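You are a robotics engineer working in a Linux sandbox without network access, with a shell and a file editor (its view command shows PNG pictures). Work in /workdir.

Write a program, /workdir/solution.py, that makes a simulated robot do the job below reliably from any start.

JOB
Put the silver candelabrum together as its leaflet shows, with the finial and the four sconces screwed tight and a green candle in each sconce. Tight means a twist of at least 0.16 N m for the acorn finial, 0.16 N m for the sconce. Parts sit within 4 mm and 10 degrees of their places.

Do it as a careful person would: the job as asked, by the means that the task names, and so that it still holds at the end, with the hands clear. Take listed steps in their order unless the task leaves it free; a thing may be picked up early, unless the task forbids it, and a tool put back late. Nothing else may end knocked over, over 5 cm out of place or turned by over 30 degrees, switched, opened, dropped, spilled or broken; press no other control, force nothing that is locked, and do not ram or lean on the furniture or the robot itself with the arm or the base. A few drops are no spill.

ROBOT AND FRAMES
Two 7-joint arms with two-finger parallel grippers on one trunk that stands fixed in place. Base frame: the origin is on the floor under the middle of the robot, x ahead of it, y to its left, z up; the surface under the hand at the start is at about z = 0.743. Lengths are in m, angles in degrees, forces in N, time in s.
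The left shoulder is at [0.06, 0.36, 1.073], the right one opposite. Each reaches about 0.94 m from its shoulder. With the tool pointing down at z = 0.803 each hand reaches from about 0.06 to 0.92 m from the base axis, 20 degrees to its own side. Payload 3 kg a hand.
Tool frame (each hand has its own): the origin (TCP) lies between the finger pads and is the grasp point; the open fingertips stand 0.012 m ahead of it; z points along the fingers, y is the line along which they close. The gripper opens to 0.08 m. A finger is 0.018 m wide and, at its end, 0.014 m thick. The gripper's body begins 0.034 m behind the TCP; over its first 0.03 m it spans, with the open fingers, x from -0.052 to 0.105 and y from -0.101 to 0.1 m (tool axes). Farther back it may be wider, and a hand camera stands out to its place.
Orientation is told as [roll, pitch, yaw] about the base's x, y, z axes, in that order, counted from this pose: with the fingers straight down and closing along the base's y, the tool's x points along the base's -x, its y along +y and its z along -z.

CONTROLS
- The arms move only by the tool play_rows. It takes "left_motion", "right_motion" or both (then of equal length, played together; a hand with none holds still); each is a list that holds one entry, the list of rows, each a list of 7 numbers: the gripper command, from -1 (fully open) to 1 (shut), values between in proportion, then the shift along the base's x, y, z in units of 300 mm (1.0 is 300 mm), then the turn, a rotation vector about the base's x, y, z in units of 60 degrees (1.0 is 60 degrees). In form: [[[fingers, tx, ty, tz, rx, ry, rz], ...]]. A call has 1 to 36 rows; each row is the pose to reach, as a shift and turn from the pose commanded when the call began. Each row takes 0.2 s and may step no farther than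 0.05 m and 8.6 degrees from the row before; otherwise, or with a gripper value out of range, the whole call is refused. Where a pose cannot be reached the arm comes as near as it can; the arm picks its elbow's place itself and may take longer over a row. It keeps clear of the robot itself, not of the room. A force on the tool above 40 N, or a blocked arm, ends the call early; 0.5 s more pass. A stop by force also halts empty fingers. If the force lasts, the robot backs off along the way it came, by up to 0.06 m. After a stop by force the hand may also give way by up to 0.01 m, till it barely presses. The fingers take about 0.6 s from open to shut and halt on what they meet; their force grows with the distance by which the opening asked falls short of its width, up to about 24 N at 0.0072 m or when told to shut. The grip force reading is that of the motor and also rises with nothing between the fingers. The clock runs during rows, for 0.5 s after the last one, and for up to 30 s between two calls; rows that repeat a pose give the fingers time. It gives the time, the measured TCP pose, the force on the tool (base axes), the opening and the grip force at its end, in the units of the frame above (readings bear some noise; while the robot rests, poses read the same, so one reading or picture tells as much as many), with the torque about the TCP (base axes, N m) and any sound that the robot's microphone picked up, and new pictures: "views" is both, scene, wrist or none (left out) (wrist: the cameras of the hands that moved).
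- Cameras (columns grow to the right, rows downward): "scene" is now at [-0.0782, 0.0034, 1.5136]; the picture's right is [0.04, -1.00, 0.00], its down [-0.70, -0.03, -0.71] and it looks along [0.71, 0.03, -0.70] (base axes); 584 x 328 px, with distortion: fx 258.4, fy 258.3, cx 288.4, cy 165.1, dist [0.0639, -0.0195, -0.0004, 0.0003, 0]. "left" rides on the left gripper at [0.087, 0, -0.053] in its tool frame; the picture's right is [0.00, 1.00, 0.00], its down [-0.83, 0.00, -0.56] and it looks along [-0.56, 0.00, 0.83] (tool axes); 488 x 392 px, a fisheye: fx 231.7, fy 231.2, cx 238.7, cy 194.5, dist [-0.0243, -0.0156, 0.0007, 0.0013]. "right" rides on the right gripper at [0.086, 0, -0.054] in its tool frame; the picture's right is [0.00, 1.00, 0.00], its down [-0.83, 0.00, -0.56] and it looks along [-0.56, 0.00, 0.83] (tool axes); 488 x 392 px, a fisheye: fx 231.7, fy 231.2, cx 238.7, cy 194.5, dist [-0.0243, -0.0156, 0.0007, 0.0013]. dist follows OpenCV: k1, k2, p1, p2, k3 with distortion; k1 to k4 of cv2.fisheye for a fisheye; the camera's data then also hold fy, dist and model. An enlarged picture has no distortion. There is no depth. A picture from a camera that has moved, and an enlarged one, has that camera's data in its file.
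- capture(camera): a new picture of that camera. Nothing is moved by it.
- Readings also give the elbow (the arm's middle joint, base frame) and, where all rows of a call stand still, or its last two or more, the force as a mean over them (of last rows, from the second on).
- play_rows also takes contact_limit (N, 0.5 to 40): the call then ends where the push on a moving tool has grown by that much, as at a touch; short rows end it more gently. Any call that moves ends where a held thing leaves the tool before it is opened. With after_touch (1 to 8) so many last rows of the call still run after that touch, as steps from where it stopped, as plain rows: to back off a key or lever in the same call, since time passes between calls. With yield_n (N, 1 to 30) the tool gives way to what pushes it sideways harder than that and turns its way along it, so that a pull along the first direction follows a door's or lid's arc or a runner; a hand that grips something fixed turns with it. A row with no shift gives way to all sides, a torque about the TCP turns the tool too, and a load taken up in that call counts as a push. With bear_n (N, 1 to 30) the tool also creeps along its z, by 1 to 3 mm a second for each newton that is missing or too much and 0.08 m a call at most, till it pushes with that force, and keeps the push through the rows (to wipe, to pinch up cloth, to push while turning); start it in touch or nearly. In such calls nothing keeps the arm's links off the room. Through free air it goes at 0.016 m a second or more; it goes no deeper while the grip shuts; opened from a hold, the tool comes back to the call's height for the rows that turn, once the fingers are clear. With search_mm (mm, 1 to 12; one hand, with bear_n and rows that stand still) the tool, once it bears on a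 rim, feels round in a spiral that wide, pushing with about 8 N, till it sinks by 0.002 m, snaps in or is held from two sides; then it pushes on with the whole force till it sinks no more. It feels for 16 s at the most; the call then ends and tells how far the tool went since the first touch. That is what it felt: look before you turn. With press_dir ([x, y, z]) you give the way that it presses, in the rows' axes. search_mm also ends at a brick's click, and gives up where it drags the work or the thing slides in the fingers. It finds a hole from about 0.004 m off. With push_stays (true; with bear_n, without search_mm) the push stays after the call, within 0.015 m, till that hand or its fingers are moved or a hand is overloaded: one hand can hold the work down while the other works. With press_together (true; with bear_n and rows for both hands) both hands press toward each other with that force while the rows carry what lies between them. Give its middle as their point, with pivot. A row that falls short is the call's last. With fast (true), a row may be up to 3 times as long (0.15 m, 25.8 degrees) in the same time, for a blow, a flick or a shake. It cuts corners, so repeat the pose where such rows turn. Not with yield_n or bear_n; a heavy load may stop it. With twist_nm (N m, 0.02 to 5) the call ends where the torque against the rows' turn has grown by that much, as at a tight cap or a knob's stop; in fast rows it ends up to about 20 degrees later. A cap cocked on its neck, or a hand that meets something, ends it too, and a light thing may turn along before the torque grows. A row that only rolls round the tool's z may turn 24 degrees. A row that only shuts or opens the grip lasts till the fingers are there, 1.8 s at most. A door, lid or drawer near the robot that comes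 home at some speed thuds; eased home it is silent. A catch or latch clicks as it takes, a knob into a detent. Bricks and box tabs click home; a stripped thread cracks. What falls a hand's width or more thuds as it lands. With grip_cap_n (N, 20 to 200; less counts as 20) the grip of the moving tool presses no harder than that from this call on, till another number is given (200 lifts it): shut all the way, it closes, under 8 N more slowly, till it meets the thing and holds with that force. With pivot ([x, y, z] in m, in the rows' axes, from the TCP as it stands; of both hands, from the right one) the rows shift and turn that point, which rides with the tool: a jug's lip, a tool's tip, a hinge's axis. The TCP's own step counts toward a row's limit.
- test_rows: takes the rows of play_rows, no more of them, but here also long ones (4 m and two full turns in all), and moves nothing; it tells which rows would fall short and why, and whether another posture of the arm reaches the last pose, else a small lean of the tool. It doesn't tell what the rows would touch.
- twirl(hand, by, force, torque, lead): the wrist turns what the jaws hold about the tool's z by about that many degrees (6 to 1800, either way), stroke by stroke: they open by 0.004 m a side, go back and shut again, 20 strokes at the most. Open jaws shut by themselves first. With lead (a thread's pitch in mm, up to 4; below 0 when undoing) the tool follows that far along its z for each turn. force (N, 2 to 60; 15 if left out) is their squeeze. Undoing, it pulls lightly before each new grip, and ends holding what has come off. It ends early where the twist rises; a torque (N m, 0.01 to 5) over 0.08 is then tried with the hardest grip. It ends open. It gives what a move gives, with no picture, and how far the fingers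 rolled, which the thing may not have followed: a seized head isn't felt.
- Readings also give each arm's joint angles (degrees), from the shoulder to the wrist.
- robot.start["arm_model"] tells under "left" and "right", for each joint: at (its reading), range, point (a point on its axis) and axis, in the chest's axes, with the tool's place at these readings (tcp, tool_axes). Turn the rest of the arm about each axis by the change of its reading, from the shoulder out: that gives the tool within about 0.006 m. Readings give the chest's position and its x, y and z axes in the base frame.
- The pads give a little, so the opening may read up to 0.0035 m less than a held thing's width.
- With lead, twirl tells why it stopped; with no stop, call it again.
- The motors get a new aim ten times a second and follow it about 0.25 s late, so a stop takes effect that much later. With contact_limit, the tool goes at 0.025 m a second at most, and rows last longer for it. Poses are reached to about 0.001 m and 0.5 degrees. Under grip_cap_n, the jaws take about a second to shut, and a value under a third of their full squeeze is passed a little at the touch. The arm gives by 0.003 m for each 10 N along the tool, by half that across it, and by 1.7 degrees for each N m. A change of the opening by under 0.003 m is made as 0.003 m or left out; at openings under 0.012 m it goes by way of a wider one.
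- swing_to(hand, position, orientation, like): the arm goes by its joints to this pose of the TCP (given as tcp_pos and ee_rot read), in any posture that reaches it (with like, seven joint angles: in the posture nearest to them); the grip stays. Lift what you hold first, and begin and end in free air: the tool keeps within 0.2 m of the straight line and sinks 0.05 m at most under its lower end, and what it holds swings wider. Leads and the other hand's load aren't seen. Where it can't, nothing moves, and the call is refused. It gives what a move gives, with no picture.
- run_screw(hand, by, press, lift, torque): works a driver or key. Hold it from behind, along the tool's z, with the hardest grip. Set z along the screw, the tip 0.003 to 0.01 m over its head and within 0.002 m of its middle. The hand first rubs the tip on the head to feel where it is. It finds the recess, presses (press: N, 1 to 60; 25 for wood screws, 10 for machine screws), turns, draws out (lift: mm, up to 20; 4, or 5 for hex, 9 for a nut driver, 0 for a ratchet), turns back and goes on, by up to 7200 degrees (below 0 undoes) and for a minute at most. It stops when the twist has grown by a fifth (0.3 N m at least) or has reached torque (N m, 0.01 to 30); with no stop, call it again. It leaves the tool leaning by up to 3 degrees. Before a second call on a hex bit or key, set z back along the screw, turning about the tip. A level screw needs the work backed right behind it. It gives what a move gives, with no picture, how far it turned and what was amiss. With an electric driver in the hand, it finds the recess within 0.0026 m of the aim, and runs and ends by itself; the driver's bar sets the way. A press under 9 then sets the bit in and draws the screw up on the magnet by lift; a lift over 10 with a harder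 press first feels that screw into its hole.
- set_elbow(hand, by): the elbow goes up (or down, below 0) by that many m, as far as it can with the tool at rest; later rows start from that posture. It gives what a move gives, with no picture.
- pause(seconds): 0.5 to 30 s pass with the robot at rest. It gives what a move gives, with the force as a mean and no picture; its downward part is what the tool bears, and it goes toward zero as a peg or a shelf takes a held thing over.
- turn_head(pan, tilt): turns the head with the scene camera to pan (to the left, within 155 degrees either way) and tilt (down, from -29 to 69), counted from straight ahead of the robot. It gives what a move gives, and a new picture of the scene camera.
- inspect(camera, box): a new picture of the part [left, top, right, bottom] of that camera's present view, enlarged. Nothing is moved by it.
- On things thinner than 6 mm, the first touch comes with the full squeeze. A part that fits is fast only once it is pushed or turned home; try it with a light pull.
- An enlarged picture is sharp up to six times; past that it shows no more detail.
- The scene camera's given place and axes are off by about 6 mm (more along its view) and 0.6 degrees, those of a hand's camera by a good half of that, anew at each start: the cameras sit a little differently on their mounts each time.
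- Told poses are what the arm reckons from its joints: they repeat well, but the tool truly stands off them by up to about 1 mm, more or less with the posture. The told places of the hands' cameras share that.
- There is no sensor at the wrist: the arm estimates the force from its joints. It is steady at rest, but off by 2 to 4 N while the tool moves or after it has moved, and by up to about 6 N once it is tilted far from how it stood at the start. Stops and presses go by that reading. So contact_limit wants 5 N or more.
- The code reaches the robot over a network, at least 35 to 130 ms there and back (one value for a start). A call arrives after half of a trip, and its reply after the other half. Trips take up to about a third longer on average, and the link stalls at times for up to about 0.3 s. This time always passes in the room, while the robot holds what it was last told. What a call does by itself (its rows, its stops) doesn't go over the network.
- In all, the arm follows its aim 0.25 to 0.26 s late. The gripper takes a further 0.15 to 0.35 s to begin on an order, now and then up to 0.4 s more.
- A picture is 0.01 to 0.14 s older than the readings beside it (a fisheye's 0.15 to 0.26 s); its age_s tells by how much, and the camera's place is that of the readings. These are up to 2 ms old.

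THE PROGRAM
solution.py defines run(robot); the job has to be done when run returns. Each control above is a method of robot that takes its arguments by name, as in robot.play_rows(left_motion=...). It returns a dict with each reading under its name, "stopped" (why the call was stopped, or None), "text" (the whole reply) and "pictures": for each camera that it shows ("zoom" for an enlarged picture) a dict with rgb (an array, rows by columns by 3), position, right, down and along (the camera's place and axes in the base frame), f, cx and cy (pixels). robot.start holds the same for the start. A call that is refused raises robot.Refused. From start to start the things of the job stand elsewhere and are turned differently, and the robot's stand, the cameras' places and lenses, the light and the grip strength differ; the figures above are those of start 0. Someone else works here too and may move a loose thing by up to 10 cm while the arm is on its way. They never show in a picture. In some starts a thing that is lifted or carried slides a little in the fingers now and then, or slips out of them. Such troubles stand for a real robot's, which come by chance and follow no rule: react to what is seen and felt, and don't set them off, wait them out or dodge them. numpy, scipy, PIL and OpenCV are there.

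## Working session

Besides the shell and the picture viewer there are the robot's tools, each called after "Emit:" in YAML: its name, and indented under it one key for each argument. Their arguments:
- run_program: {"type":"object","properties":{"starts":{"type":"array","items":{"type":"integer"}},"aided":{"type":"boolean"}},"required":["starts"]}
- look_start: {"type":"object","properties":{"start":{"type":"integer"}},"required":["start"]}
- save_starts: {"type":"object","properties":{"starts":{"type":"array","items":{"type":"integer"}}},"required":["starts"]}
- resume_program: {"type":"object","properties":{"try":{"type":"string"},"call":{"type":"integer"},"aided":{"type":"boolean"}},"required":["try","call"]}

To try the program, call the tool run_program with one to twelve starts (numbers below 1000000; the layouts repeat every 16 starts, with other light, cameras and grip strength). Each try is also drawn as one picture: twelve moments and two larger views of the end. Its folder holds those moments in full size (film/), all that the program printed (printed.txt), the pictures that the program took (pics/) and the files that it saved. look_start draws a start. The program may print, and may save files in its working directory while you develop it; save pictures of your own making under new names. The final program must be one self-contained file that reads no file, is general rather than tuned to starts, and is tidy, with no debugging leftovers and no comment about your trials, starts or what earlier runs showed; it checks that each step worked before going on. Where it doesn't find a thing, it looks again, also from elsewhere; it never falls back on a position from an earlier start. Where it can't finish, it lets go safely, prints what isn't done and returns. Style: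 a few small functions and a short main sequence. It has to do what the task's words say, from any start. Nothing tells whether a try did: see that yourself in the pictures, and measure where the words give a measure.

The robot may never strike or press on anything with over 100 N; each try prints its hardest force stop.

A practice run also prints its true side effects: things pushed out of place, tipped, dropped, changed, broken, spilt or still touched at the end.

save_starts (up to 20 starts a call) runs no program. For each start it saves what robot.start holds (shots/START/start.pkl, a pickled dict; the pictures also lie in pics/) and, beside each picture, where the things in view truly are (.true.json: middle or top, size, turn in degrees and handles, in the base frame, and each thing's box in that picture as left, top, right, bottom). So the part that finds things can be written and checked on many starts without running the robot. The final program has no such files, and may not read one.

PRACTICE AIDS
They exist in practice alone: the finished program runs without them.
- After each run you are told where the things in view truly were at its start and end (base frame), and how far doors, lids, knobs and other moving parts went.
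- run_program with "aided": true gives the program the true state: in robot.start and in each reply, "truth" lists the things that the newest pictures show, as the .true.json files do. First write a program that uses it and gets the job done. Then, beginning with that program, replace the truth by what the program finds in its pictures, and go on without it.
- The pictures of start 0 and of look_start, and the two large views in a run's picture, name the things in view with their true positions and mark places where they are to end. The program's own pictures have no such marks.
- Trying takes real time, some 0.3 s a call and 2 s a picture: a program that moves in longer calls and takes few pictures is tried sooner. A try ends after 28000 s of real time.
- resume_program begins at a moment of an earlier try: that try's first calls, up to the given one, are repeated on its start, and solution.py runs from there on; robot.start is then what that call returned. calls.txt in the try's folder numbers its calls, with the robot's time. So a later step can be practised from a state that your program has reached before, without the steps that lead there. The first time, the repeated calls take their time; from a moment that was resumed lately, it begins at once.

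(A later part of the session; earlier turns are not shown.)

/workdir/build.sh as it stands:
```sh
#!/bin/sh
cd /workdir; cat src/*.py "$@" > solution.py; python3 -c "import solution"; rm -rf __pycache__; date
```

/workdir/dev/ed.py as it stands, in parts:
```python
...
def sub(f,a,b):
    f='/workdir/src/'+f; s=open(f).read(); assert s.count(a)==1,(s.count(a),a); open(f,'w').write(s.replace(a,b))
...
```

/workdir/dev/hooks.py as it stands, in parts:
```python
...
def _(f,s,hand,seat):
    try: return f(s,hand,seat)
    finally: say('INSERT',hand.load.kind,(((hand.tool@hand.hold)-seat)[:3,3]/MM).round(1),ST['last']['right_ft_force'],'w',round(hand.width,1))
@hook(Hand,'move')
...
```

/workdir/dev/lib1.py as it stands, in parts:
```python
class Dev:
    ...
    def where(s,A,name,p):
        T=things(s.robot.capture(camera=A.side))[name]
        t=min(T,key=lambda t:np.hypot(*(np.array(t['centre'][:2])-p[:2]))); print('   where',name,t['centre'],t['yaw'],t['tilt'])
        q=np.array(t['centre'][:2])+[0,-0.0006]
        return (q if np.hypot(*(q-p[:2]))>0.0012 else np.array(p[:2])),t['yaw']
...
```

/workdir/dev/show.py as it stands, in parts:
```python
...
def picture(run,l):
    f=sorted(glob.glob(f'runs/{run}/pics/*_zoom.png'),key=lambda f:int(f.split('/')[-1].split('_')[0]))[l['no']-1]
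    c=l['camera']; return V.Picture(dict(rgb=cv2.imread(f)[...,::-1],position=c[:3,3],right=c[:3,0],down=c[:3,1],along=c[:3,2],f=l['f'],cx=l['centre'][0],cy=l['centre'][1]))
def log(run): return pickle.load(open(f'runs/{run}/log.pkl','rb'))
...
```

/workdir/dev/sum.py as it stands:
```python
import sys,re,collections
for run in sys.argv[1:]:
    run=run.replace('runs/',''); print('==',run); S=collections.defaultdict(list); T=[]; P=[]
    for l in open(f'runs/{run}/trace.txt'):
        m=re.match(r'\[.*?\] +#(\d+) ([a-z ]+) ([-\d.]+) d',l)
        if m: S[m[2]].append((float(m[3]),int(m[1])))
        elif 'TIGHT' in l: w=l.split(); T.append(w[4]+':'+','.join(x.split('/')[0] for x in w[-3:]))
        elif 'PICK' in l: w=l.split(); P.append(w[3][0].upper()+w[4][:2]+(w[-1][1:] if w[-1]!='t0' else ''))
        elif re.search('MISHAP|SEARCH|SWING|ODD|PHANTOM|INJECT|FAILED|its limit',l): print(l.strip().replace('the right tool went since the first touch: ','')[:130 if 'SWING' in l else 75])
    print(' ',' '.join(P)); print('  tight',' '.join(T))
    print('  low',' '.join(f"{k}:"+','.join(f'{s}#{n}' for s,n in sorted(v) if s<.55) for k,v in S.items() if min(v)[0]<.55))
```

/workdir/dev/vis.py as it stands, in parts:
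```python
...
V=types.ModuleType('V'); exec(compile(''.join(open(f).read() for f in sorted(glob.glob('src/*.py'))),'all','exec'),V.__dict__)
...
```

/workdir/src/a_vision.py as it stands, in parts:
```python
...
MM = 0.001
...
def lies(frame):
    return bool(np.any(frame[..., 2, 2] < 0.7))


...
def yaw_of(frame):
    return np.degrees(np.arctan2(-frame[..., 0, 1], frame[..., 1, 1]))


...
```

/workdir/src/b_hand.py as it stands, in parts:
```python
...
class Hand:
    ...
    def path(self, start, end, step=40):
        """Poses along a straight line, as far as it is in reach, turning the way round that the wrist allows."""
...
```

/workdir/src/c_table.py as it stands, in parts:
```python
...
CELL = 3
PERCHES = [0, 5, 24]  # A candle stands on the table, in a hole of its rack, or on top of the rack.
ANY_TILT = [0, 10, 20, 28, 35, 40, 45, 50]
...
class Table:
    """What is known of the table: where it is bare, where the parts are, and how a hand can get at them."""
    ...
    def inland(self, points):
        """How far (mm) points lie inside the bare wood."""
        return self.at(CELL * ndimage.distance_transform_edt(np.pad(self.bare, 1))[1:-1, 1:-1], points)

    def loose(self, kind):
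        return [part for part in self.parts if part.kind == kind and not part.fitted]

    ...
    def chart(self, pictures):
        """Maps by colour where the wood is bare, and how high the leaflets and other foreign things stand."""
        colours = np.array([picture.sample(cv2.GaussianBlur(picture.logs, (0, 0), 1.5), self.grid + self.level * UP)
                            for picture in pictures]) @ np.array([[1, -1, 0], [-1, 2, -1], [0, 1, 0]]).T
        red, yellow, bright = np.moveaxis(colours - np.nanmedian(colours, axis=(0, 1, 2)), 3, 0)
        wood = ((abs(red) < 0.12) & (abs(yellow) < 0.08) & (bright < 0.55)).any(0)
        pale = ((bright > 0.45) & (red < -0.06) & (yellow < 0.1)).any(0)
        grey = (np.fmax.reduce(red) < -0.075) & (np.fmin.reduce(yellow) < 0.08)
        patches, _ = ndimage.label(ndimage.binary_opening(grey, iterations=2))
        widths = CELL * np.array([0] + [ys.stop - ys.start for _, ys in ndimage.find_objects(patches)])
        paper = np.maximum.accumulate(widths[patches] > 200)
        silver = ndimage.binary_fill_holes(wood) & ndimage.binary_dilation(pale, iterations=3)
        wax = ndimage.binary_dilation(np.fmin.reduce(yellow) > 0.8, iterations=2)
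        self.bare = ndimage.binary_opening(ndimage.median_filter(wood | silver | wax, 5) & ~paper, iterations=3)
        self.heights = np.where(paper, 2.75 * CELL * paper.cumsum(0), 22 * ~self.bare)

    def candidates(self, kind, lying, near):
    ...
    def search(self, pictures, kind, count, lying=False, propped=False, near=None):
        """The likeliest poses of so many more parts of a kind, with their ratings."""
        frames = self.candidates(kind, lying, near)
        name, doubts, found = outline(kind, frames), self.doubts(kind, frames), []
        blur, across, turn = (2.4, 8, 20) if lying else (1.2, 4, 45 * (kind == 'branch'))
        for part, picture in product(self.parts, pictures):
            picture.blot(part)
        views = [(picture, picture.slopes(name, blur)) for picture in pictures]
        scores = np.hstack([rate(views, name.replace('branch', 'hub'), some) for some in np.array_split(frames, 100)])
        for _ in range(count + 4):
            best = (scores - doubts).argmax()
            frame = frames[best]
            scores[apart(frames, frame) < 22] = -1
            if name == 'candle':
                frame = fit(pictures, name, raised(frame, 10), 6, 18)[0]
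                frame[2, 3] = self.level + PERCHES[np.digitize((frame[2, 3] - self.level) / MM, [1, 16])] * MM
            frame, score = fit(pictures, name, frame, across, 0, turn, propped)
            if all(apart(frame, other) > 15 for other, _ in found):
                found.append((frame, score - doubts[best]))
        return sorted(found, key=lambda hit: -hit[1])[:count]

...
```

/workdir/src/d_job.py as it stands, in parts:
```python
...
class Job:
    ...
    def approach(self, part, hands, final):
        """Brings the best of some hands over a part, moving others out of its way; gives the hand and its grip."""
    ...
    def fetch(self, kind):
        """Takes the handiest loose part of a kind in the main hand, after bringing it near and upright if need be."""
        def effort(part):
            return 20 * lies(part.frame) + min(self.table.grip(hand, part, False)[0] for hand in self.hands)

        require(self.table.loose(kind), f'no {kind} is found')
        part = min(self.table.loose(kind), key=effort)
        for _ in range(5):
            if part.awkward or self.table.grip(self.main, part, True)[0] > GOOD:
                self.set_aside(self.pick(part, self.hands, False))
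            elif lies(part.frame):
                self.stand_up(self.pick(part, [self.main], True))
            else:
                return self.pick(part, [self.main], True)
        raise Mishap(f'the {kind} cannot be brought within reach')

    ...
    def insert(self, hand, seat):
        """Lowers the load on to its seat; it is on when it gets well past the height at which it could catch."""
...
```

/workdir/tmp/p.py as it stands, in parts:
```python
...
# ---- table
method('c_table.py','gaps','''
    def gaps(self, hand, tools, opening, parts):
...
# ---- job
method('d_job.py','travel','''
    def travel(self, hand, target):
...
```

View /workdir/tmp/a.png

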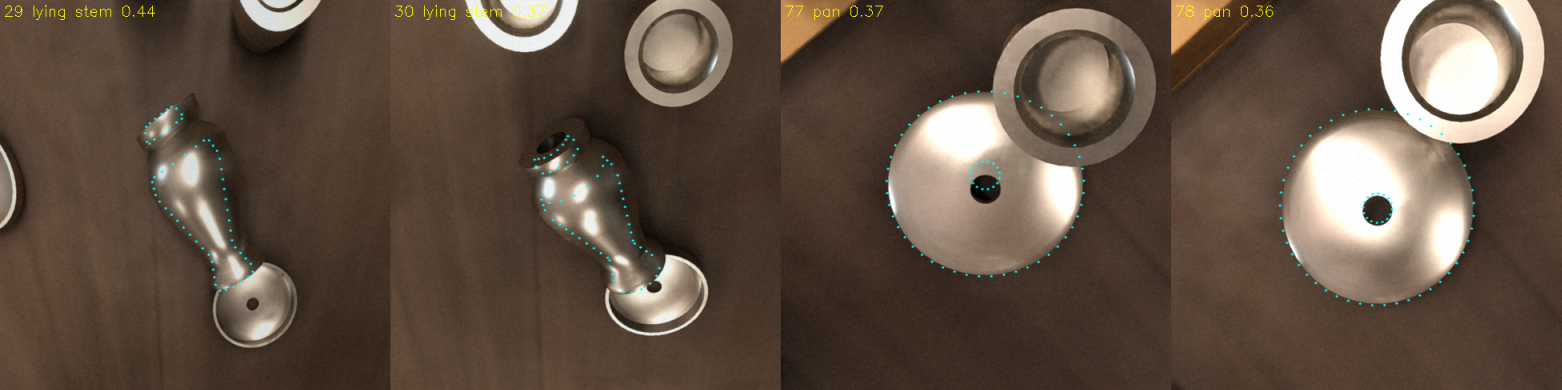

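```bash
cd /workdir && cat > tmp/e.py <<'EOF'
import sys,re; sys.path.insert(0,'dev')
from ed import *
sub('c_table.py',"""        self.heights = np.where(paper, 2.75 * CELL * paper.cumsum(0), 22 * ~self.bare)
""","""        foreign = np.maximum.accumulate(self.bare) & ~self.bare
        self.heights = np.where(paper, 2.75 * CELL * paper.cumsum(0), 22 * foreign)
""")
sub('c_table.py',"""            if name == 'candle':
""","""            if name == 'candle' and self.inland(frame[None, :3, 3]) < 15:
""")
sub('d_job.py',"""        part = min(self.table.loose(kind), key=effort)
""","""        part = min(self.table.loose(kind), key=effort)
        if lies(part.frame):
            self.approach(part, self.hands, False)  # Which way round it lies shows only from close by.
""")
EOF
python3 tmp/e.py; cat > dev/t13.py <<'EOF'
from show import *
for d in sorted(glob.glob('runs/03[45]_*')):
    run=d[5:]; C=[l for l in log(run) if l['name']=='chart']
    if not C: continue
    c=C[0]; T=V.Table(V.yaw_of(c['axes'])); P=[picture(run,p) for p in c['pics']]; T.level=c['level']; T.chart(P)
    print(run,*[f"{(f[2,3]-T.level)*1e3:.0f}/{T.inland(f[None,:3,3])[0]:.0f}/{s:.2f}" for f,s in T.search(P,'candle',4)])
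EOF
python3 dev/t13.py; python3 dev/fake.py '[4,14]' -45;  sed -i "s/ST\['last'\]\['right_ft_force'\]/ST['last'][hand.side+'_ft_force']/" dev/hooks.py; ./build.sh dev/hooks.py
```

```text
034_start1 5/0/0.82 5/0/0.79 5/0/0.76 5/0/0.75
034_start108 5/0/0.79 5/0/0.77 5/0/0.76 5/0/0.75
034_start111 5/0/0.77 5/0/0.74 5/0/0.72 5/0/0.72
034_start118 5/0/0.81 5/0/0.79 5/0/0.78 5/0/0.76
034_start3 5/0/0.81 5/0/0.78 5/0/0.75 5/0/0.75
034_start5 5/0/0.80 5/0/0.78 5/0/0.76 0/0/0.75
034_start8 5/0/0.77 5/0/0.74 5/0/0.73 5/0/0.71
034_start9 5/0/0.76 5/0/0.75 5/0/0.72 5/0/0.71
035_start208 0/0/0.81 5/0/0.77 5/0/0.74 0/0/0.72
035_start209 5/0/0.80 5/0/0.77 5/0/0.73 5/0/0.72
035_start210 5/0/0.80 5/0/0.77 5/0/0.76 5/0/0.74
035_start211 5/0/0.76 5/0/0.74 5/0/0.73 5/0/0.69
035_start212 0/0/0.83 5/0/0.78 5/0/0.75 5/0/0.72
035_start214 5/0/0.81 5/0/0.78 5/0/0.75 5/0/0.74
035_start215 0/0/0.81 5/0/0.76 5/0/0.72 5/0/0.70
035_start217 0/0/0.81 5/0/0.76 5/0/0.74 5/0/0.72
035_start223 5/0/0.77 5/0/0.74 5/0/0.72 5/0/0.71
== 4 R:fo R:st R:br R:fi R:pa R:pa R:pa R:pa R:sc R:sc R:sc R:sc R:sc R:ca R:ca R:ca R:ca The candelabrum is complete.
== 14 R:fo R:st R:br R:fi R:pa R:pa R:pa R:pa R:sc R:sc R:sc R:sc R:ca R:ca R:ca R:ca The candelabrum is complete.
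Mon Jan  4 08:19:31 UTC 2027
```

```bash
cd /workdir && cat > tmp/e.py <<'EOF'
import sys,re; sys.path.insert(0,'dev')
from ed import *
sub('c_table.py',"PERCHES = [0, 5, 24]  # A candle stands on the table, in a hole of its rack, or on top of the rack.","IN_RACK, ON_RACK = 5, 24  # how high a candle stands in a hole of its rack, and on top of it")
sub('c_table.py',"[None, :3, 3]) < 15:","[None, :3, 3]) < 5:")
sub('c_table.py',"self.level + PERCHES[np.digitize((frame[2, 3] - self.level) / MM, [1, 16])] * MM","self.level + (ON_RACK if frame[2, 3] > self.level + 16 * MM else IN_RACK) * MM")
EOF
python3 tmp/e.py; ./build.sh dev/hooks.py
```

```text
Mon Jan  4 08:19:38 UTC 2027
```

Emit:
run_program:
  starts: [213,324,358,341,326,223,392,338]
  aided: true

```text
start 213: the program ran to its end; ended at 1549 s after 811 calls; force stops 0; side effects: none; picture: runs/041_start213/film.png
truly, at the start (base frame, m): candelabrum foot middle [0.478, 0.627, 0.804], turned -48.0 degrees; baluster stem middle [0.297, 0.584, 0.768], turned -39.0 degrees; four-armed branch middle [0.345, 0.767, 0.756], turned -35.0 degrees; drip pan middle [0.512, 0.392, 0.738], turned -55.0 degrees; green candle middle [0.583, 0.326, 0.788], turned -38.0 degrees; drip pan middle [0.409, 0.505, 0.738], turned -9.0 degrees; green candle middle [0.62, 0.374, 0.788], turned -38.0 degrees; drip pan middle [0.521, 0.501, 0.738], turned -43.0 degrees; green candle middle [0.657, 0.421, 0.788], turned -38.0 degrees; drip pan middle [0.611, 0.567, 0.738], turned -76.0 degrees; green candle middle [0.694, 0.469, 0.788], turned -38.0 degrees; acorn finial middle [0.3, 0.658, 0.752], turned -40.0 degrees; sconce middle [0.411, 0.399, 0.752], turned -9.0 degrees; sconce middle [0.575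, 0.438, 0.752], turned -49.0 degrees; sconce middle [0.647, 0.505, 0.752], turned -39.0 degrees; sconce middle [0.719, 0.556, 0.752], turned -42.0 degrees
truly, at the end (base frame, m): candelabrum foot middle [0.508, 0.683, 0.804], turned -67.0 degrees; baluster stem middle [0.507, 0.683, 0.798], turned -45.0 degrees; four-armed branch middle [0.508, 0.683, 0.855], turned -67.0 degrees; drip pan middle [0.586, 0.651, 0.874], turned -47.0 degrees; green candle middle [0.429, 0.715, 0.937], turned 5.0 degrees; drip pan middle [0.538, 0.762, 0.874], turned -30.0 degrees; green candle middle [0.477, 0.605, 0.937], turned -32.0 degrees; drip pan middle [0.476, 0.605, 0.874], turned -6.0 degrees; green candle middle [0.587, 0.652, 0.937], turned -32.0 degrees; drip pan middle [0.429, 0.715, 0.874], turned 129.0 degrees; green candle middle [0.539, 0.762, 0.937], turned -9.0 degrees; acorn finial middle [0.508, 0.683, 0.882], turned -83.0 degrees; sconce middle [0.539, 0.762, 0.89], turned -5.0 degrees; sconce middle [0.429, 0.715, 0.89], turned 12.0 degrees; sconce middle [0.476, 0.604, 0.89], turned 12.0 degrees; sconce middle [0.586, 0.652, 0.89], turned -62.0 degrees
Setback: the pan has slipped
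Setback: the pan has slipped
Setback: the sconce is not in its seat
Setback: the candle is not seen where it is expected
The candelabrum is complete.

start 324: the program ran to its end; ended at 1382 s after 733 calls; force stops 0; side effects: none; picture: runs/041_start324/film.png
truly, at the start (base frame, m): candelabrum foot middle [0.517, 0.513, 0.818], turned -62.0 degrees; baluster stem middle [0.355, 0.568, 0.782], turned -74.0 degrees; four-armed branch middle [0.437, 0.735, 0.769], turned -72.0 degrees; drip pan middle [0.414, 0.432, 0.752], turned -64.0 degrees; green candle middle [0.588, 0.224, 0.802], turned -58.0 degrees; drip pan middle [0.586, 0.417, 0.752], turned -46.0 degrees; green candle middle [0.639, 0.256, 0.802], turned -58.0 degrees; drip pan middle [0.646, 0.463, 0.752], turned -51.0 degrees; green candle middle [0.69, 0.287, 0.802], turned -58.0 degrees; drip pan middle [0.631, 0.602, 0.752], turned -78.0 degrees; green candle middle [0.741, 0.319, 0.802], turned -58.0 degrees; acorn finial middle [0.305, 0.635, 0.766], turned -32.0 degrees; sconce middle [0.548, 0.292, 0.766], turned -35.0 degrees; sconce middle [0.6, 0.35, 0.766], turned -64.0 degrees; sconce middle [0.705, 0.422, 0.766], turned -33.0 degrees; sconce middle [0.753, 0.458, 0.766], turned -32.0 degrees
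truly, at the end (base frame, m): candelabrum foot middle [0.497, 0.566, 0.818], turned -73.0 degrees; baluster stem middle [0.496, 0.566, 0.812], turned -150.0 degrees; four-armed branch middle [0.496, 0.566, 0.869], turned -74.0 degrees; drip pan middle [0.538, 0.64, 0.888], turned -7.0 degrees; green candle middle [0.422, 0.607, 0.951], turned -12.0 degrees; drip pan middle [0.423, 0.607, 0.888], turned 31.0 degrees; green candle middle [0.456, 0.492, 0.951], turned -41.0 degrees; drip pan middle [0.457, 0.492, 0.888], turned -42.0 degrees; green candle middle [0.571, 0.525, 0.951], turned -109.0 degrees; drip pan middle [0.57, 0.525, 0.888], turned -84.0 degrees; green candle middle [0.537, 0.641, 0.951], turned -29.0 degrees; acorn finial middle [0.497, 0.566, 0.896], turned -129.0 degrees; sconce middle [0.422, 0.607, 0.904], turned -6.0 degrees; sconce middle [0.456, 0.492, 0.904], turned 17.0 degrees; sconce middle [0.571, 0.525, 0.904], turned 7.0 degrees; sconce middle [0.537, 0.641, 0.904], turned -40.0 degrees
Setback: the finial is not seen where it is expected
Setback: the sconce is not seen where it is expected
The candelabrum is complete.

start 358: the program ran to its end; ended at 1265 s after 662 calls; force stops 0; side effects: none; picture: runs/041_start358/film.png
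truly, at the start (base frame, m): candelabrum foot middle [0.497, 0.541, 0.806], turned -33.0 degrees; baluster stem middle [0.36, 0.633, 0.77], turned -53.0 degrees; four-armed branch middle [0.432, 0.751, 0.757], turned -35.0 degrees; drip pan middle [0.525, 0.385, 0.74], turned -21.0 degrees; green candle middle [0.618, 0.295, 0.79], turned -51.0 degrees; drip pan middle [0.578, 0.434, 0.74], turned -47.0 degrees; green candle middle [0.665, 0.332, 0.79], turned -51.0 degrees; drip pan middle [0.628, 0.485, 0.74], turned -39.0 degrees; green candle middle [0.712, 0.37, 0.79], turned -51.0 degrees; drip pan middle [0.64, 0.594, 0.74], turned -32.0 degrees; green candle middle [0.759, 0.407, 0.79], turned -51.0 degrees; acorn finial middle [0.265, 0.649, 0.754], turned -39.0 degrees; sconce middle [0.475, 0.331, 0.754], turned -30.0 degrees; sconce middle [0.603, 0.365, 0.754], turned -40.0 degrees; sconce middle [0.69, 0.454, 0.754], turned -50.0 degrees; sconce middle [0.787, 0.514, 0.754], turned -37.0 degrees
truly, at the end (base frame, m): candelabrum foot middle [0.513, 0.554, 0.806], turned -34.0 degrees; baluster stem middle [0.512, 0.554, 0.8], turned -87.0 degrees; four-armed branch middle [0.513, 0.554, 0.857], turned -34.0 degrees; drip pan middle [0.498, 0.638, 0.876], turned -32.0 degrees; green candle middle [0.497, 0.638, 0.939], turned -8.0 degrees; drip pan middle [0.596, 0.57, 0.876], turned -21.0 degrees; green candle middle [0.43, 0.538, 0.939], turned -30.0 degrees; drip pan middle [0.53, 0.471, 0.876], turned -50.0 degrees; green candle middle [0.529, 0.47, 0.939], turned -45.0 degrees; drip pan middle [0.43, 0.539, 0.876], turned -74.0 degrees; green candle middle [0.596, 0.57, 0.939], turned -38.0 degrees; acorn finial middle [0.513, 0.554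, 0.884], turned -90.0 degrees; sconce middle [0.596, 0.57, 0.892], turned -22.0 degrees; sconce middle [0.43, 0.538, 0.892], turned 6.0 degrees; sconce middle [0.497, 0.637, 0.892], turned -64.0 degrees; sconce middle [0.529, 0.471, 0.892], turned -59.0 degrees
The candelabrum is complete.

start 341: the program ran to its end; ended at 1815 s after 933 calls; force stops 0; side effects: none; picture: runs/041_start341/film.png
truly, at the start (base frame, m): candelabrum foot middle [0.478, 0.627, 0.802], turned -48.0 degrees; baluster stem middle [0.297, 0.584, 0.767], turned -39.0 degrees; four-armed branch middle [0.345, 0.767, 0.754], turned -35.0 degrees; drip pan middle [0.512, 0.392, 0.737], turned -55.0 degrees; green candle middle [0.583, 0.327, 0.787], turned -38.0 degrees; drip pan middle [0.408, 0.505, 0.737], turned -9.0 degrees; green candle middle [0.62, 0.374, 0.787], turned -38.0 degrees; drip pan middle [0.521, 0.501, 0.737], turned -43.0 degrees; green candle middle [0.657, 0.421, 0.787], turned -38.0 degrees; drip pan middle [0.61, 0.567, 0.737], turned -76.0 degrees; green candle middle [0.694, 0.469, 0.787], turned -38.0 degrees; acorn finial middle [0.3, 0.658, 0.751], turned -40.0 degrees; sconce middle [0.411, 0.399, 0.751], turned -9.0 degrees; sconce middle [0.575, 0.438, 0.751], turned -49.0 degrees; sconce middle [0.647, 0.505, 0.751], turned -39.0 degrees; sconce middle [0.719, 0.556, 0.751], turned -42.0 degrees
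truly, at the end (base frame, m): candelabrum foot middle [0.516, 0.697, 0.802], turned -67.0 degrees; baluster stem middle [0.516, 0.697, 0.797], turned -10.0 degrees; four-armed branch middle [0.516, 0.697, 0.854], turned -67.0 degrees; drip pan middle [0.484, 0.619, 0.873], turned -40.0 degrees; green candle middle [0.437, 0.729, 0.936], turned 10.0 degrees; drip pan middle [0.548, 0.776, 0.873], turned -23.0 degrees; green candle middle [0.483, 0.618, 0.936], turned -28.0 degrees; drip pan middle [0.595, 0.665, 0.873], turned 3.0 degrees; green candle middle [0.595, 0.665, 0.936], turned -28.0 degrees; drip pan middle [0.438, 0.729, 0.873], turned 127.0 degrees; green candle middle [0.548, 0.776, 0.936], turned -20.0 degrees; acorn finial middle [0.516, 0.697, 0.881], turned -77.0 degrees; sconce middle [0.548, 0.775, 0.889], turned 6.0 degrees; sconce middle [0.484, 0.618, 0.889], turned -8.0 degrees; sconce middle [0.437, 0.729, 0.889], turned -111.0 degrees; sconce middle [0.595, 0.665, 0.889], turned -54.0 degrees
Setback: the fingers missed the stem
Setback: the stem has slipped
Setback: the stem has slipped
Setback: the stem is not in its seat
Setback: the sconce is not in its seat
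The candelabrum is complete.

start 326: the program ran to its end; ended at 2399 s after 1153 calls; force stops 0; side effects: none; picture: runs/041_start326/film.png
truly, at the start (base frame, m): candelabrum foot middle [0.541, -0.497, 0.801], turned -123.0 degrees; baluster stem middle [0.633, -0.36, 0.765], turned -143.0 degrees; four-armed branch middle [0.751, -0.432, 0.753], turned -125.0 degrees; drip pan middle [0.385, -0.525, 0.735], turned -111.0 degrees; green candle middle [0.295, -0.618, 0.785], turned -141.0 degrees; drip pan middle [0.434, -0.578, 0.735], turned -137.0 degrees; green candle middle [0.332, -0.665, 0.785], turned -141.0 degrees; drip pan middle [0.485, -0.628, 0.735], turned -129.0 degrees; green candle middle [0.37, -0.712, 0.785], turned -141.0 degrees; drip pan middle [0.594, -0.64, 0.735], turned -122.0 degrees; green candle middle [0.407, -0.759, 0.785], turned -141.0 degrees; acorn finial middle [0.649, -0.265, 0.749], turned -129.0 degrees; sconce middle [0.331, -0.475, 0.749], turned -120.0 degrees; sconce middle [0.365, -0.603, 0.749], turned -130.0 degrees; sconce middle [0.454, -0.69, 0.749], turned -140.0 degrees; sconce middle [0.514, -0.787, 0.749], turned -127.0 degrees
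truly, at the end (base frame, m): candelabrum foot middle [0.076, -0.855, 0.801], turned 170.0 degrees; baluster stem middle [0.076, -0.854, 0.795], turned -33.0 degrees; four-armed branch middle [0.076, -0.854, 0.852], turned 169.0 degrees; drip pan middle [0.123, -0.925, 0.871], turned -129.0 degrees; green candle middle [0.006, -0.903, 0.934], turned 170.0 degrees; drip pan middle [0.006, -0.903, 0.871], turned 133.0 degrees; green candle middle [0.125, -0.924, 0.934], turned 177.0 degrees; drip pan middle [0.029, -0.785, 0.871], turned 94.0 degrees; drip pan middle [0.145, -0.807, 0.871], turned -177.0 degrees; green candle middle [0.029, -0.784, 0.934], turned -28.0 degrees; acorn finial middle [0.076, -0.854, 0.879], turned 114.0 degrees; sconce middle [0.124, -0.924, 0.887], turned 151.0 degrees; sconce middle [0.006, -0.902, 0.887], turned 74.0 degrees; sconce middle [0.146, -0.806, 0.887], turned -89.0 degrees; sconce middle [0.028, -0.784, 0.887], turned 105.0 degrees; candle block middle [0.351, -0.688, 0.743], turned -141.0 degrees
Setback: the foot does not stand where it was put
Setback: the stem has slipped
Setback: the stem has slipped
Setback: the sconce has slipped
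Setback: the sconce is not seen where it is expected
Setback: there is no way to grip the sconce
Setback: no sconce is found
Setback: there is no way to grip the sconce
Setback: no sconce is found
Setback: the candle does not go on
Setback: there is no way to grip the candle
Setback: there is no way to grip the candle
Setback: the candle is not seen where it is expected
Setback: the candle does not go on
The candelabrum is complete.

start 223: the program ran to its end; ended at 1651 s after 830 calls; force stops 0; side effects: none; picture: runs/041_start223/film.png
truly, at the start (base frame, m): candelabrum foot middle [0.761, 0.177, 0.802], turned -102.0 degrees; baluster stem middle [0.616, 0.161, 0.767], turned -63.0 degrees; four-armed branch middle [0.783, 0.367, 0.754], turned -66.0 degrees; drip pan middle [0.632, 0.065, 0.737], turned -67.0 degrees; green candle middle [0.631, -0.145, 0.787], turned -85.0 degrees; drip pan middle [0.71, 0.051, 0.737], turned -87.0 degrees; green candle middle [0.691, -0.14, 0.787], turned -85.0 degrees; drip pan middle [0.781, 0.023, 0.737], turned -90.0 degrees; green candle middle [0.75, -0.134, 0.787], turned -85.0 degrees; drip pan middle [0.858, -0.012, 0.737], turned -89.0 degrees; green candle middle [0.81, -0.129, 0.787], turned -85.0 degrees; acorn finial middle [0.534, 0.329, 0.751], turned -79.0 degrees; sconce middle [0.653, -0.047, 0.751], turned -75.0 degrees; sconce middle [0.7, -0.057, 0.751], turned -83.0 degrees; sconce middle [0.786, -0.046, 0.751], turned -105.0 degrees; sconce middle [0.876, -0.077, 0.751], turned -59.0 degrees
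truly, at the end (base frame, m): candelabrum foot middle [0.68, -0.401, 0.802], turned -155.0 degrees; baluster stem middle [0.68, -0.401, 0.797], turned -123.0 degrees; four-armed branch middle [0.681, -0.4, 0.854], turned -65.0 degrees; drip pan middle [0.76, -0.43, 0.873], turned -81.0 degrees; green candle middle [0.71, -0.321, 0.936], turned -57.0 degrees; drip pan middle [0.652, -0.479, 0.873], turned 140.0 degrees; green candle middle [0.601, -0.371, 0.936], turned -106.0 degrees; drip pan middle [0.602, -0.37, 0.873], turned -148.0 degrees; green candle middle [0.651, -0.48, 0.936], turned -115.0 degrees; drip pan middle [0.71, -0.321, 0.873], turned 47.0 degrees; green candle middle [0.76, -0.43, 0.936], turned -146.0 degrees; acorn finial middle [0.68, -0.401, 0.881], turned -170.0 degrees; sconce middle [0.76, -0.43, 0.889], turned -83.0 degrees; sconce middle [0.651, -0.48, 0.889], turned -42.0 degrees; sconce middle [0.601, -0.371, 0.889], turned 87.0 degrees; sconce middle [0.71, -0.321, 0.889], turned -110.0 degrees
Setback: the sconce has slipped
Setback: the sconce is not seen where it is expected
The candelabrum is complete.

start 392: the program ran to its end; ended at 1486 s after 760 calls; force stops 0; side effects: none; picture: runs/041_start392/film.png
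truly, at the start (base frame, m): candelabrum foot middle [0.8, 0.134, 0.804], turned -123.0 degrees; baluster stem middle [0.697, 0.269, 0.769], turned -109.0 degrees; four-armed branch middle [0.833, 0.343, 0.756], turned -86.0 degrees; drip pan middle [0.643, 0.098, 0.739], turned -95.0 degrees; green candle middle [0.588, -0.127, 0.789], turned -102.0 degrees; drip pan middle [0.72, 0.001, 0.739], turned -89.0 degrees; green candle middle [0.647, -0.14, 0.789], turned -102.0 degrees; drip pan middle [0.797, 0.007, 0.739], turned -94.0 degrees; green candle middle [0.705, -0.152, 0.789], turned -102.0 degrees; drip pan middle [0.862, 0.003, 0.739], turned -95.0 degrees; green candle middle [0.764, -0.165, 0.789], turned -102.0 degrees; acorn finial middle [0.641, 0.293, 0.753], turned -126.0 degrees; sconce middle [0.648, -0.049, 0.753], turned -77.0 degrees; sconce middle [0.71, -0.069, 0.753], turned -82.0 degrees; sconce middle [0.781, -0.063, 0.753], turned -95.0 degrees; sconce middle [0.843, -0.059, 0.753], turned -64.0 degrees
truly, at the end (base frame, m): candelabrum foot middle [0.625, -0.427, 0.804], turned 177.0 degrees; baluster stem middle [0.624, -0.427, 0.799], turned 147.0 degrees; four-armed branch middle [0.625, -0.427, 0.856], turned 177.0 degrees; drip pan middle [0.682, -0.49, 0.875], turned -145.0 degrees; green candle middle [0.688, -0.371, 0.937], turned -126.0 degrees; drip pan middle [0.562, -0.483, 0.875], turned -124.0 degrees; green candle middle [0.569, -0.364, 0.937], turned -119.0 degrees; drip pan middle [0.569, -0.364, 0.875], turned -127.0 degrees; green candle middle [0.561, -0.483, 0.937], turned -133.0 degrees; drip pan middle [0.689, -0.371, 0.874], turned 12.0 degrees; green candle middle [0.681, -0.491, 0.937], turned -133.0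 degrees; acorn finial middle [0.625, -0.427, 0.883], turned 105.0 degrees; sconce middle [0.569, -0.364, 0.89], turned -20.0 degrees; sconce middle [0.688, -0.371, 0.89], turned -16.0 degrees; sconce middle [0.561, -0.484, 0.89], turned -141.0 degrees; sconce middle [0.681, -0.491, 0.89], turned -103.0 degrees
Setback: the pan has slipped
The candelabrum is complete.

start 338: the program ran to its end; ended at 1512 s after 771 calls; force stops 0; side effects: none; picture: runs/041_start338/film.png
truly, at the start (base frame, m): candelabrum foot middle [0.759, 0.094, 0.816], turned -75.0 degrees; baluster stem middle [0.636, 0.208, 0.781], turned -94.0 degrees; four-armed branch middle [0.812, 0.285, 0.768], turned -102.0 degrees; drip pan middle [0.654, -0.039, 0.751], turned -88.0 degrees; green candle middle [0.625, -0.182, 0.801], turned -94.0 degrees; drip pan middle [0.611, 0.092, 0.751], turned -123.0 degrees; green candle middle [0.685, -0.186, 0.801], turned -94.0 degrees; drip pan middle [0.729, -0.043, 0.751], turned -91.0 degrees; green candle middle [0.745, -0.19, 0.801], turned -94.0 degrees; drip pan middle [0.831, -0.029, 0.751], turned -120.0 degrees; green candle middle [0.804, -0.194, 0.801], turned -94.0 degrees; acorn finial middle [0.589, 0.296, 0.765], turned -114.0 degrees; sconce middle [0.605, -0.099, 0.765], turned -108.0 degrees; sconce middle [0.651, 0.021, 0.765], turned -111.0 degrees; sconce middle [0.733, -0.112, 0.765], turned -108.0 degrees; sconce middle [0.923, -0.138, 0.765], turned -120.0 degrees
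truly, at the end (base frame, m): candelabrum foot middle [0.647, -0.447, 0.816], turned -118.0 degrees; baluster stem middle [0.647, -0.447, 0.811], turned -135.0 degrees; four-armed branch middle [0.647, -0.447, 0.868], turned 151.0 degrees; drip pan middle [0.566, -0.47, 0.886], turned 159.0 degrees; green candle middle [0.566, -0.471, 0.949], turned -125.0 degrees; drip pan middle [0.728, -0.424, 0.887], turned -116.0 degrees; green candle middle [0.729, -0.423, 0.949], turned -110.0 degrees; drip pan middle [0.671, -0.529, 0.887], turned -61.0 degrees; green candle middle [0.671, -0.529, 0.949], turned -133.0 degrees; drip pan middle [0.623, -0.367, 0.886], turned 172.0 degrees; green candle middle [0.624, -0.366, 0.949], turned -107.0 degrees; acorn finial middle [0.647, -0.447, 0.895], turned 136.0 degrees; sconce middle [0.671, -0.529, 0.902], turned -100.0 degrees; sconce middle [0.729, -0.424, 0.902], turned -166.0 degrees; sconce middle [0.566, -0.471, 0.902], turned -70.0 degrees; sconce middle [0.623, -0.366, 0.902], turned -93.0 degrees
Setback: the candle has slipped
The candelabrum is complete.
```

```bash
cd /workdir; ls runs | tail -12; python3 dev/sum.py runs/041* | cut -c1-220 | head -120
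```

```text
035_start214
035_start215
035_start217
035_start223
041_start213
041_start223
041_start324
041_start326
041_start338
041_start341
041_start358
041_start392
== 041_start213
[282 539s] MISHAP the pan has slipped
[309 595s] MISHAP the pan has slipped
[395 774s]   SEARCH ['the left tool went since the first touch: [0.0022, 0.
[495 957s] MISHAP the sconce is not in its seat
[506 968s] ODD candle [0.583, 0.326] z 54 tilt 0 missed #63
[506 968s] ODD candle [0.62, 0.374] z 54 tilt 0 missed #63
[506 968s] ODD pan [0.482, 0.604] z 140 tilt 0 missed #63
[506 968s] ODD candle [0.657, 0.421] z 54 tilt 0 missed #63
[506 968s] ODD pan [0.428, 0.709] z 140 tilt 0 missed #63
[506 968s] ODD sconce [0.575, 0.438] z 18 tilt 0 missed #63
[506 968s] ODD sconce [0.59, 0.659] z 156 tilt 0 missed #63
[506 968s] PHANTOM pan [0.502 0.598]
[506 968s] PHANTOM pan [0.429 0.693]
[506 968s] PHANTOM candle [0.693 0.521]
[506 968s] PHANTOM candle [0.615 0.389]
[506 968s] PHANTOM candle [0.587 0.312]
[506 968s] PHANTOM Lsconce [0.579 0.405]
[538 1040s] SWING left [18.5, 72.1, -107.3, 5.7, 104.4, 115.4, 50.4] [-137.3, -69.6, 90.1, 43.8, 73.0, 109.8, 34.1]
[571 1088s] MISHAP the candle is not seen where it is expected
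[578 1100s] SWING left [-147.1, -61.6, 129.7, 25.9, 43.5, 100.0, 51.0] [-147.2, -61.6, 129.9, 25.7, 43.3, 100.1, 51.1]
[582 1113s] SWING left [-147.2, -61.6, 129.9, 25.7, 43.3, 100.1, 51.1] [32.5, 59.5, -43.6, 28.1, 37.0, 98.2, 51.6]
[590 1123s] ODD sconce [0.59, 0.659] z 156 tilt 0 missed #73
[740 1416s]   SEARCH ['the left tool went since the first touch: [-0.0011, 
  Lfo Lst10 Lst Lpa Lbr Lfi Lpa Lpa Lpa Lpa Lpa Lpa Lsc Lsc Lca Lsc Lsc Lca Lca Lca Lca
  tight 19:0.08,0.29,0.40 10:0.21,0.26,0.40 11:0.35,0.15,0.55 1:0.5,-84.2],0.58 11:0.23,0.24,0.57 11:0.17,0.23,0.38
  low stem:0.46#18 pan:0.07#38,0.08#45,0.13#46,0.15#39,0.5#57,0.52#29,0.52#32 finial:0.31#26 sconce:0.07#64,0.1#58,0.1#65,0.14#59 candle:0.04#68,0.12#69
== 041_start223
[391 795s] MISHAP the sconce has slipped
[403 809s] ODD sconce [0.612, -0.607] z 13 tilt 89 lying #46
[480 989s]   SEARCH ['[-0.0047, -0.0026, -0.0046]', 'stopped in row 8 (righ
[566 1155s]   SEARCH ['[-0.0009, 0.0, -0.0046]', 'stopped in row 8 (right h
[782 1560s] MISHAP the sconce is not seen where it is expected
[799 1587s] ODD candle [0.601, -0.371] z 203 tilt 0 missed #80
[799 1587s] ODD sconce [0.71, -0.321] z 156 tilt 0 missed #80
[799 1587s] PHANTOM sconce [ 0.725 -0.326]
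[799 1587s] PHANTOM candle [ 0.613 -0.365]
[822 1640s]   SEARCH ['[-0.0029, -0.0005, -0.0218]', 'stopped in row 8 (rig
  Rfo28 Rst Lbr Rbr Lfi Rfi Rpa Rpa Lpa10 Rpa Rsc Lpa45 Rpa Rsc Rsc Rsc Rsc Rsc26 Rsc Rca Rsc28 Rsc Rca Rca8 Rca8 Rca Rca
  tight 15:0.17,0.20,0.30 10:0.30,0.23,0.54 10:0.16,0.12,0.49 11:0.16,0.39,0.47 11:0.16,0.37,0.48
  low foot:0.49#14 finial:0.29#26 pan:0.47#50 sconce:0.07#48,0.08#75,0.12#47,0.12#76 lying sconce:0.47#56,0.49#55 candle:0.11#81,0.17#82
== 041_start324
[65 140s]   SEARCH ['the left tool went since the first touch: [-0.0012, -0
[149 297s] MISHAP the finial is not seen where it is expected
[373 731s]   SEARCH ['the left tool went since the first touch: [0.0022, 0.
[567 1077s]   SEARCH ['the left tool went since the first touch: [-0.0038, 
[643 1211s] MISHAP the sconce is not seen where it is expected
[660 1238s] ODD candle [0.537, 0.641] z 203 tilt 0 missed #69
[660 1238s] PHANTOM candle [0.544 0.628]
[683 1289s]   SEARCH ['the left tool went since the first touch: [-0.0034, 
  Lfo Lst Lpa Lpa Lbr Lfi20 Lfi Lpa Lpa Lpa Lpa Lsc Lsc Lsc Lsc Lca8 Lca8 Lca Lca Lca
  tight 16:0.18,0.34,0.43 19:0.16,0.25,0.35 10:0.08,0.29,0.31 10:0.17,0.20,0.41 11:0.29,0.24,0.56
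  low finial:0.04#24,0.04#25,0.09#31,0.12#30,0.31#35 sconce:0.08#65,0.12#64 candle:0.08#71,0.13#70
== 041_start326
[61 127s] SWING right [-153.2, 77.9, 111.8, 98.7, -74.3, 111.3, 32.4] [-156.7, 18.9, 73.6, 104.1, -20.5, 73.2, 4.6]
[62 127s] MISHAP the foot does not stand where it was put
[103 222s] MISHAP the stem has slipped
[152 330s] MISHAP the stem has slipped
[164 346s] ODD stem [0.2, -0.893] z 17 tilt 84 lying #33
[467 963s] MISHAP the sconce has slipped
[481 982s] ODD sconce [0.445, -0.847] z 14 tilt 89 missed #67
[481 982s] PHANTOM Lsconce [ 0.341 -0.62 ]
[683 1388s] MISHAP the sconce is not seen where it is expected
[698 1408s] ODD sconce [0.445, -0.847] z 14 tilt 89 missed #85
[698 1408s] PHANTOM Lsconce [ 0.212 -0.884]
[703 1436s] MISHAP there is no way to grip the sconce
[714 1449s] ODD sconce [0.445, -0.847] z 14 tilt 89 missed #91
[719 1478s] MISHAP no sconce is found
[733 1493s] ODD sconce [0.445, -0.847] z 14 tilt 89 missed #97
[733 1493s] PHANTOM Lsconce [ 0.156 -0.975]
[738 1527s] MISHAP there is no way to grip the sconce
[752 1544s] ODD sconce [0.445, -0.847] z 14 tilt 89 missed #103
[759 1575s] MISHAP no sconce is found
[772 1590s] ODD sconce [0.445, -0.847] z 14 tilt 89 lying #109
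[911 1889s]   SEARCH ['[0.0004, -0.0001, -0.0032]']
[911 1889s] MISHAP the candle does not go on
[934 1929s] ODD candle [-0.076, -1.07] z 49 tilt 0 missed #123
[934 1929s] PHANTOM Lcandle [-0.077 -1.103]
[1003 2079s] MISHAP there is no way to grip the candle
[1017 2096s] ODD candle [-0.076, -1.07] z 49 tilt 0 missed #138
[1017 2096s] PHANTOM Lcandle [-0.077 -1.105]
[1023 2120s] MISHAP there is no way to grip the candle
[1035 2134s] ODD candle [-0.076, -1.07] z 49 tilt 0 missed #144
[1035 2134s] PHANTOM Lcandle [-0.072 -1.103]
[1051 2177s] MISHAP the candle is not seen where it is expected
[1099 2293s]   SEARCH ['[0.0005, -0.0024, -0.0026]']
[1099 2293s] MISHAP the candle does not go on
  Rfo Rfo Rst Rst Rst Rst Rst26 Rst Rbr Rfi Rpa Rpa Rpa Rpa Rsc Rsc Rsc20 Rsc Rsc Rsc Rsc Rsc26 Rsc Rca8 Rca8 Rca8 Rca Rca9 Rca
  tight 16:0.21,0.22,0.20 9:0.16,0.17,0.34 11:0.18,0.33,0.26 10:0.28,0.19,0.19 12:0.14,0.22,0.48
  low foot:0.02#14,0.03#15,0.48#21,0.5#20 stem:0.11#27,0.12#34,0.19#28,0.2#35,0.44#45 rod:0.36#41 finial:0.32#50 pan:0.51#56 sconce:0.05#110,0.06#86,0.06#98,0.06#104,0.07#68,0.07#92,0.08#69,0.08#87,0.08#111,0.09#93,0.09#
== 041_start338
[627 1235s]   SEARCH ['[-0.0027, 0.0076, -0.0045]', 'stopped in row 8 (righ
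[678 1328s] MISHAP the candle has slipped
[690 1342s] ODD candle [0.729, -0.423] z 204 tilt 0 missed #62
[690 1342s] PHANTOM Lcandle [ 1.002 -0.473]
[716 1412s]   SEARCH ['[-0.0017, 0.0007, -0.0217]', 'stopped in row 8 (righ
[741 1461s]   SEARCH ['[-0.0025, 0.0007, -0.0203]', 'stopped in row 8 (righ
  Rfo20 Lst Rst Lbr Rbr Lfi Rfi Rpa Rpa Rpa Rpa20 Rpa Rsc Rsc Rsc Rca Rca Rca Rsc45 Rsc Rca Rca Rca Rca
  tight 15:0.18,0.20,0.33 11:0.21,0.26,0.48 10:0.06,0.20,0.50 11:0.19,0.31,0.51 9:0.12,0.29,0.36
  low foot:0.51#14,0.53#13 finial:0.32#27
== 041_start341
[56 120s] MISHAP the fingers missed the stem
[96 204s] MISHAP the stem has slipped
[109 222s] ODD stem [0.393, 0.601] z 16 tilt 84 lying #26
[188 399s] MISHAP the stem has slipped
[247 524s] MISHAP the stem is not in its seat
[260 544s] ODD stem [0.521, 0.691] z 64 tilt 0 missed #47
[815 1579s] MISHAP the sconce is not in its seat
[827 1597s] ODD sconce [0.437, 0.729] z 156 tilt 0 missed #87
  Lfo Lst10 Lst Lst Lst Lst26 Lst Lst Lpa Lbr Lfi Lpa Lpa Lpa Lpa Lsc Lsc Lsc Lsc Lca8 Lca Lca Lca
  tight 19:-0.06,0.23,0.51 10:0.01,0.24,0.40 10:0.13,0.20,0.41 11:0.14,0.41,0.57 41:0.37,0.17,0.39 2:-83.8],0.34,0.64
  low stem:0.15#20,0.15#38,0.15#42,0.16#27,0.16#43,0.17#21,0.17#28,0.17#39,0.4#49,0.44#48,0.5#52 lying stem:0.53#31,0.53#32 pan:0.46#61,0.53#64 finial:0.18#57,0.3#58 hub:0.46#56 sconce:0.11#82,0.11#83,0.54#73
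== 041_start358
[404 778s]   SEARCH ['the left tool went since the first touch: [-0.0006, -
  Lfo Lst Lpa Lpa Lpa Lbr Lfi Lpa Lpa Lpa Lpa Lsc Lsc Lsc Lsc10 Lsc Lca Lca8 Lca Lca
  tight 19:0.10,0.21,0.37 10:0.20,0.33,0.27 10:0.19,0.27,0.50 11:0.29,0.16,0.48 9:-0.16,0.18,0.42
  low finial:0.41#27
== 041_start392
[302 598s] MISHAP the pan has slipped
  Lfo Rfo Lst Rst Lbr Rbr Lfi Rfi Rpa Rpa Rpa Rpa10 Rpa Rsc20 Lpa40 Rpa Rsc Rsc Rsc Rsc Rca8 Rca8 Rca8 Rca
```

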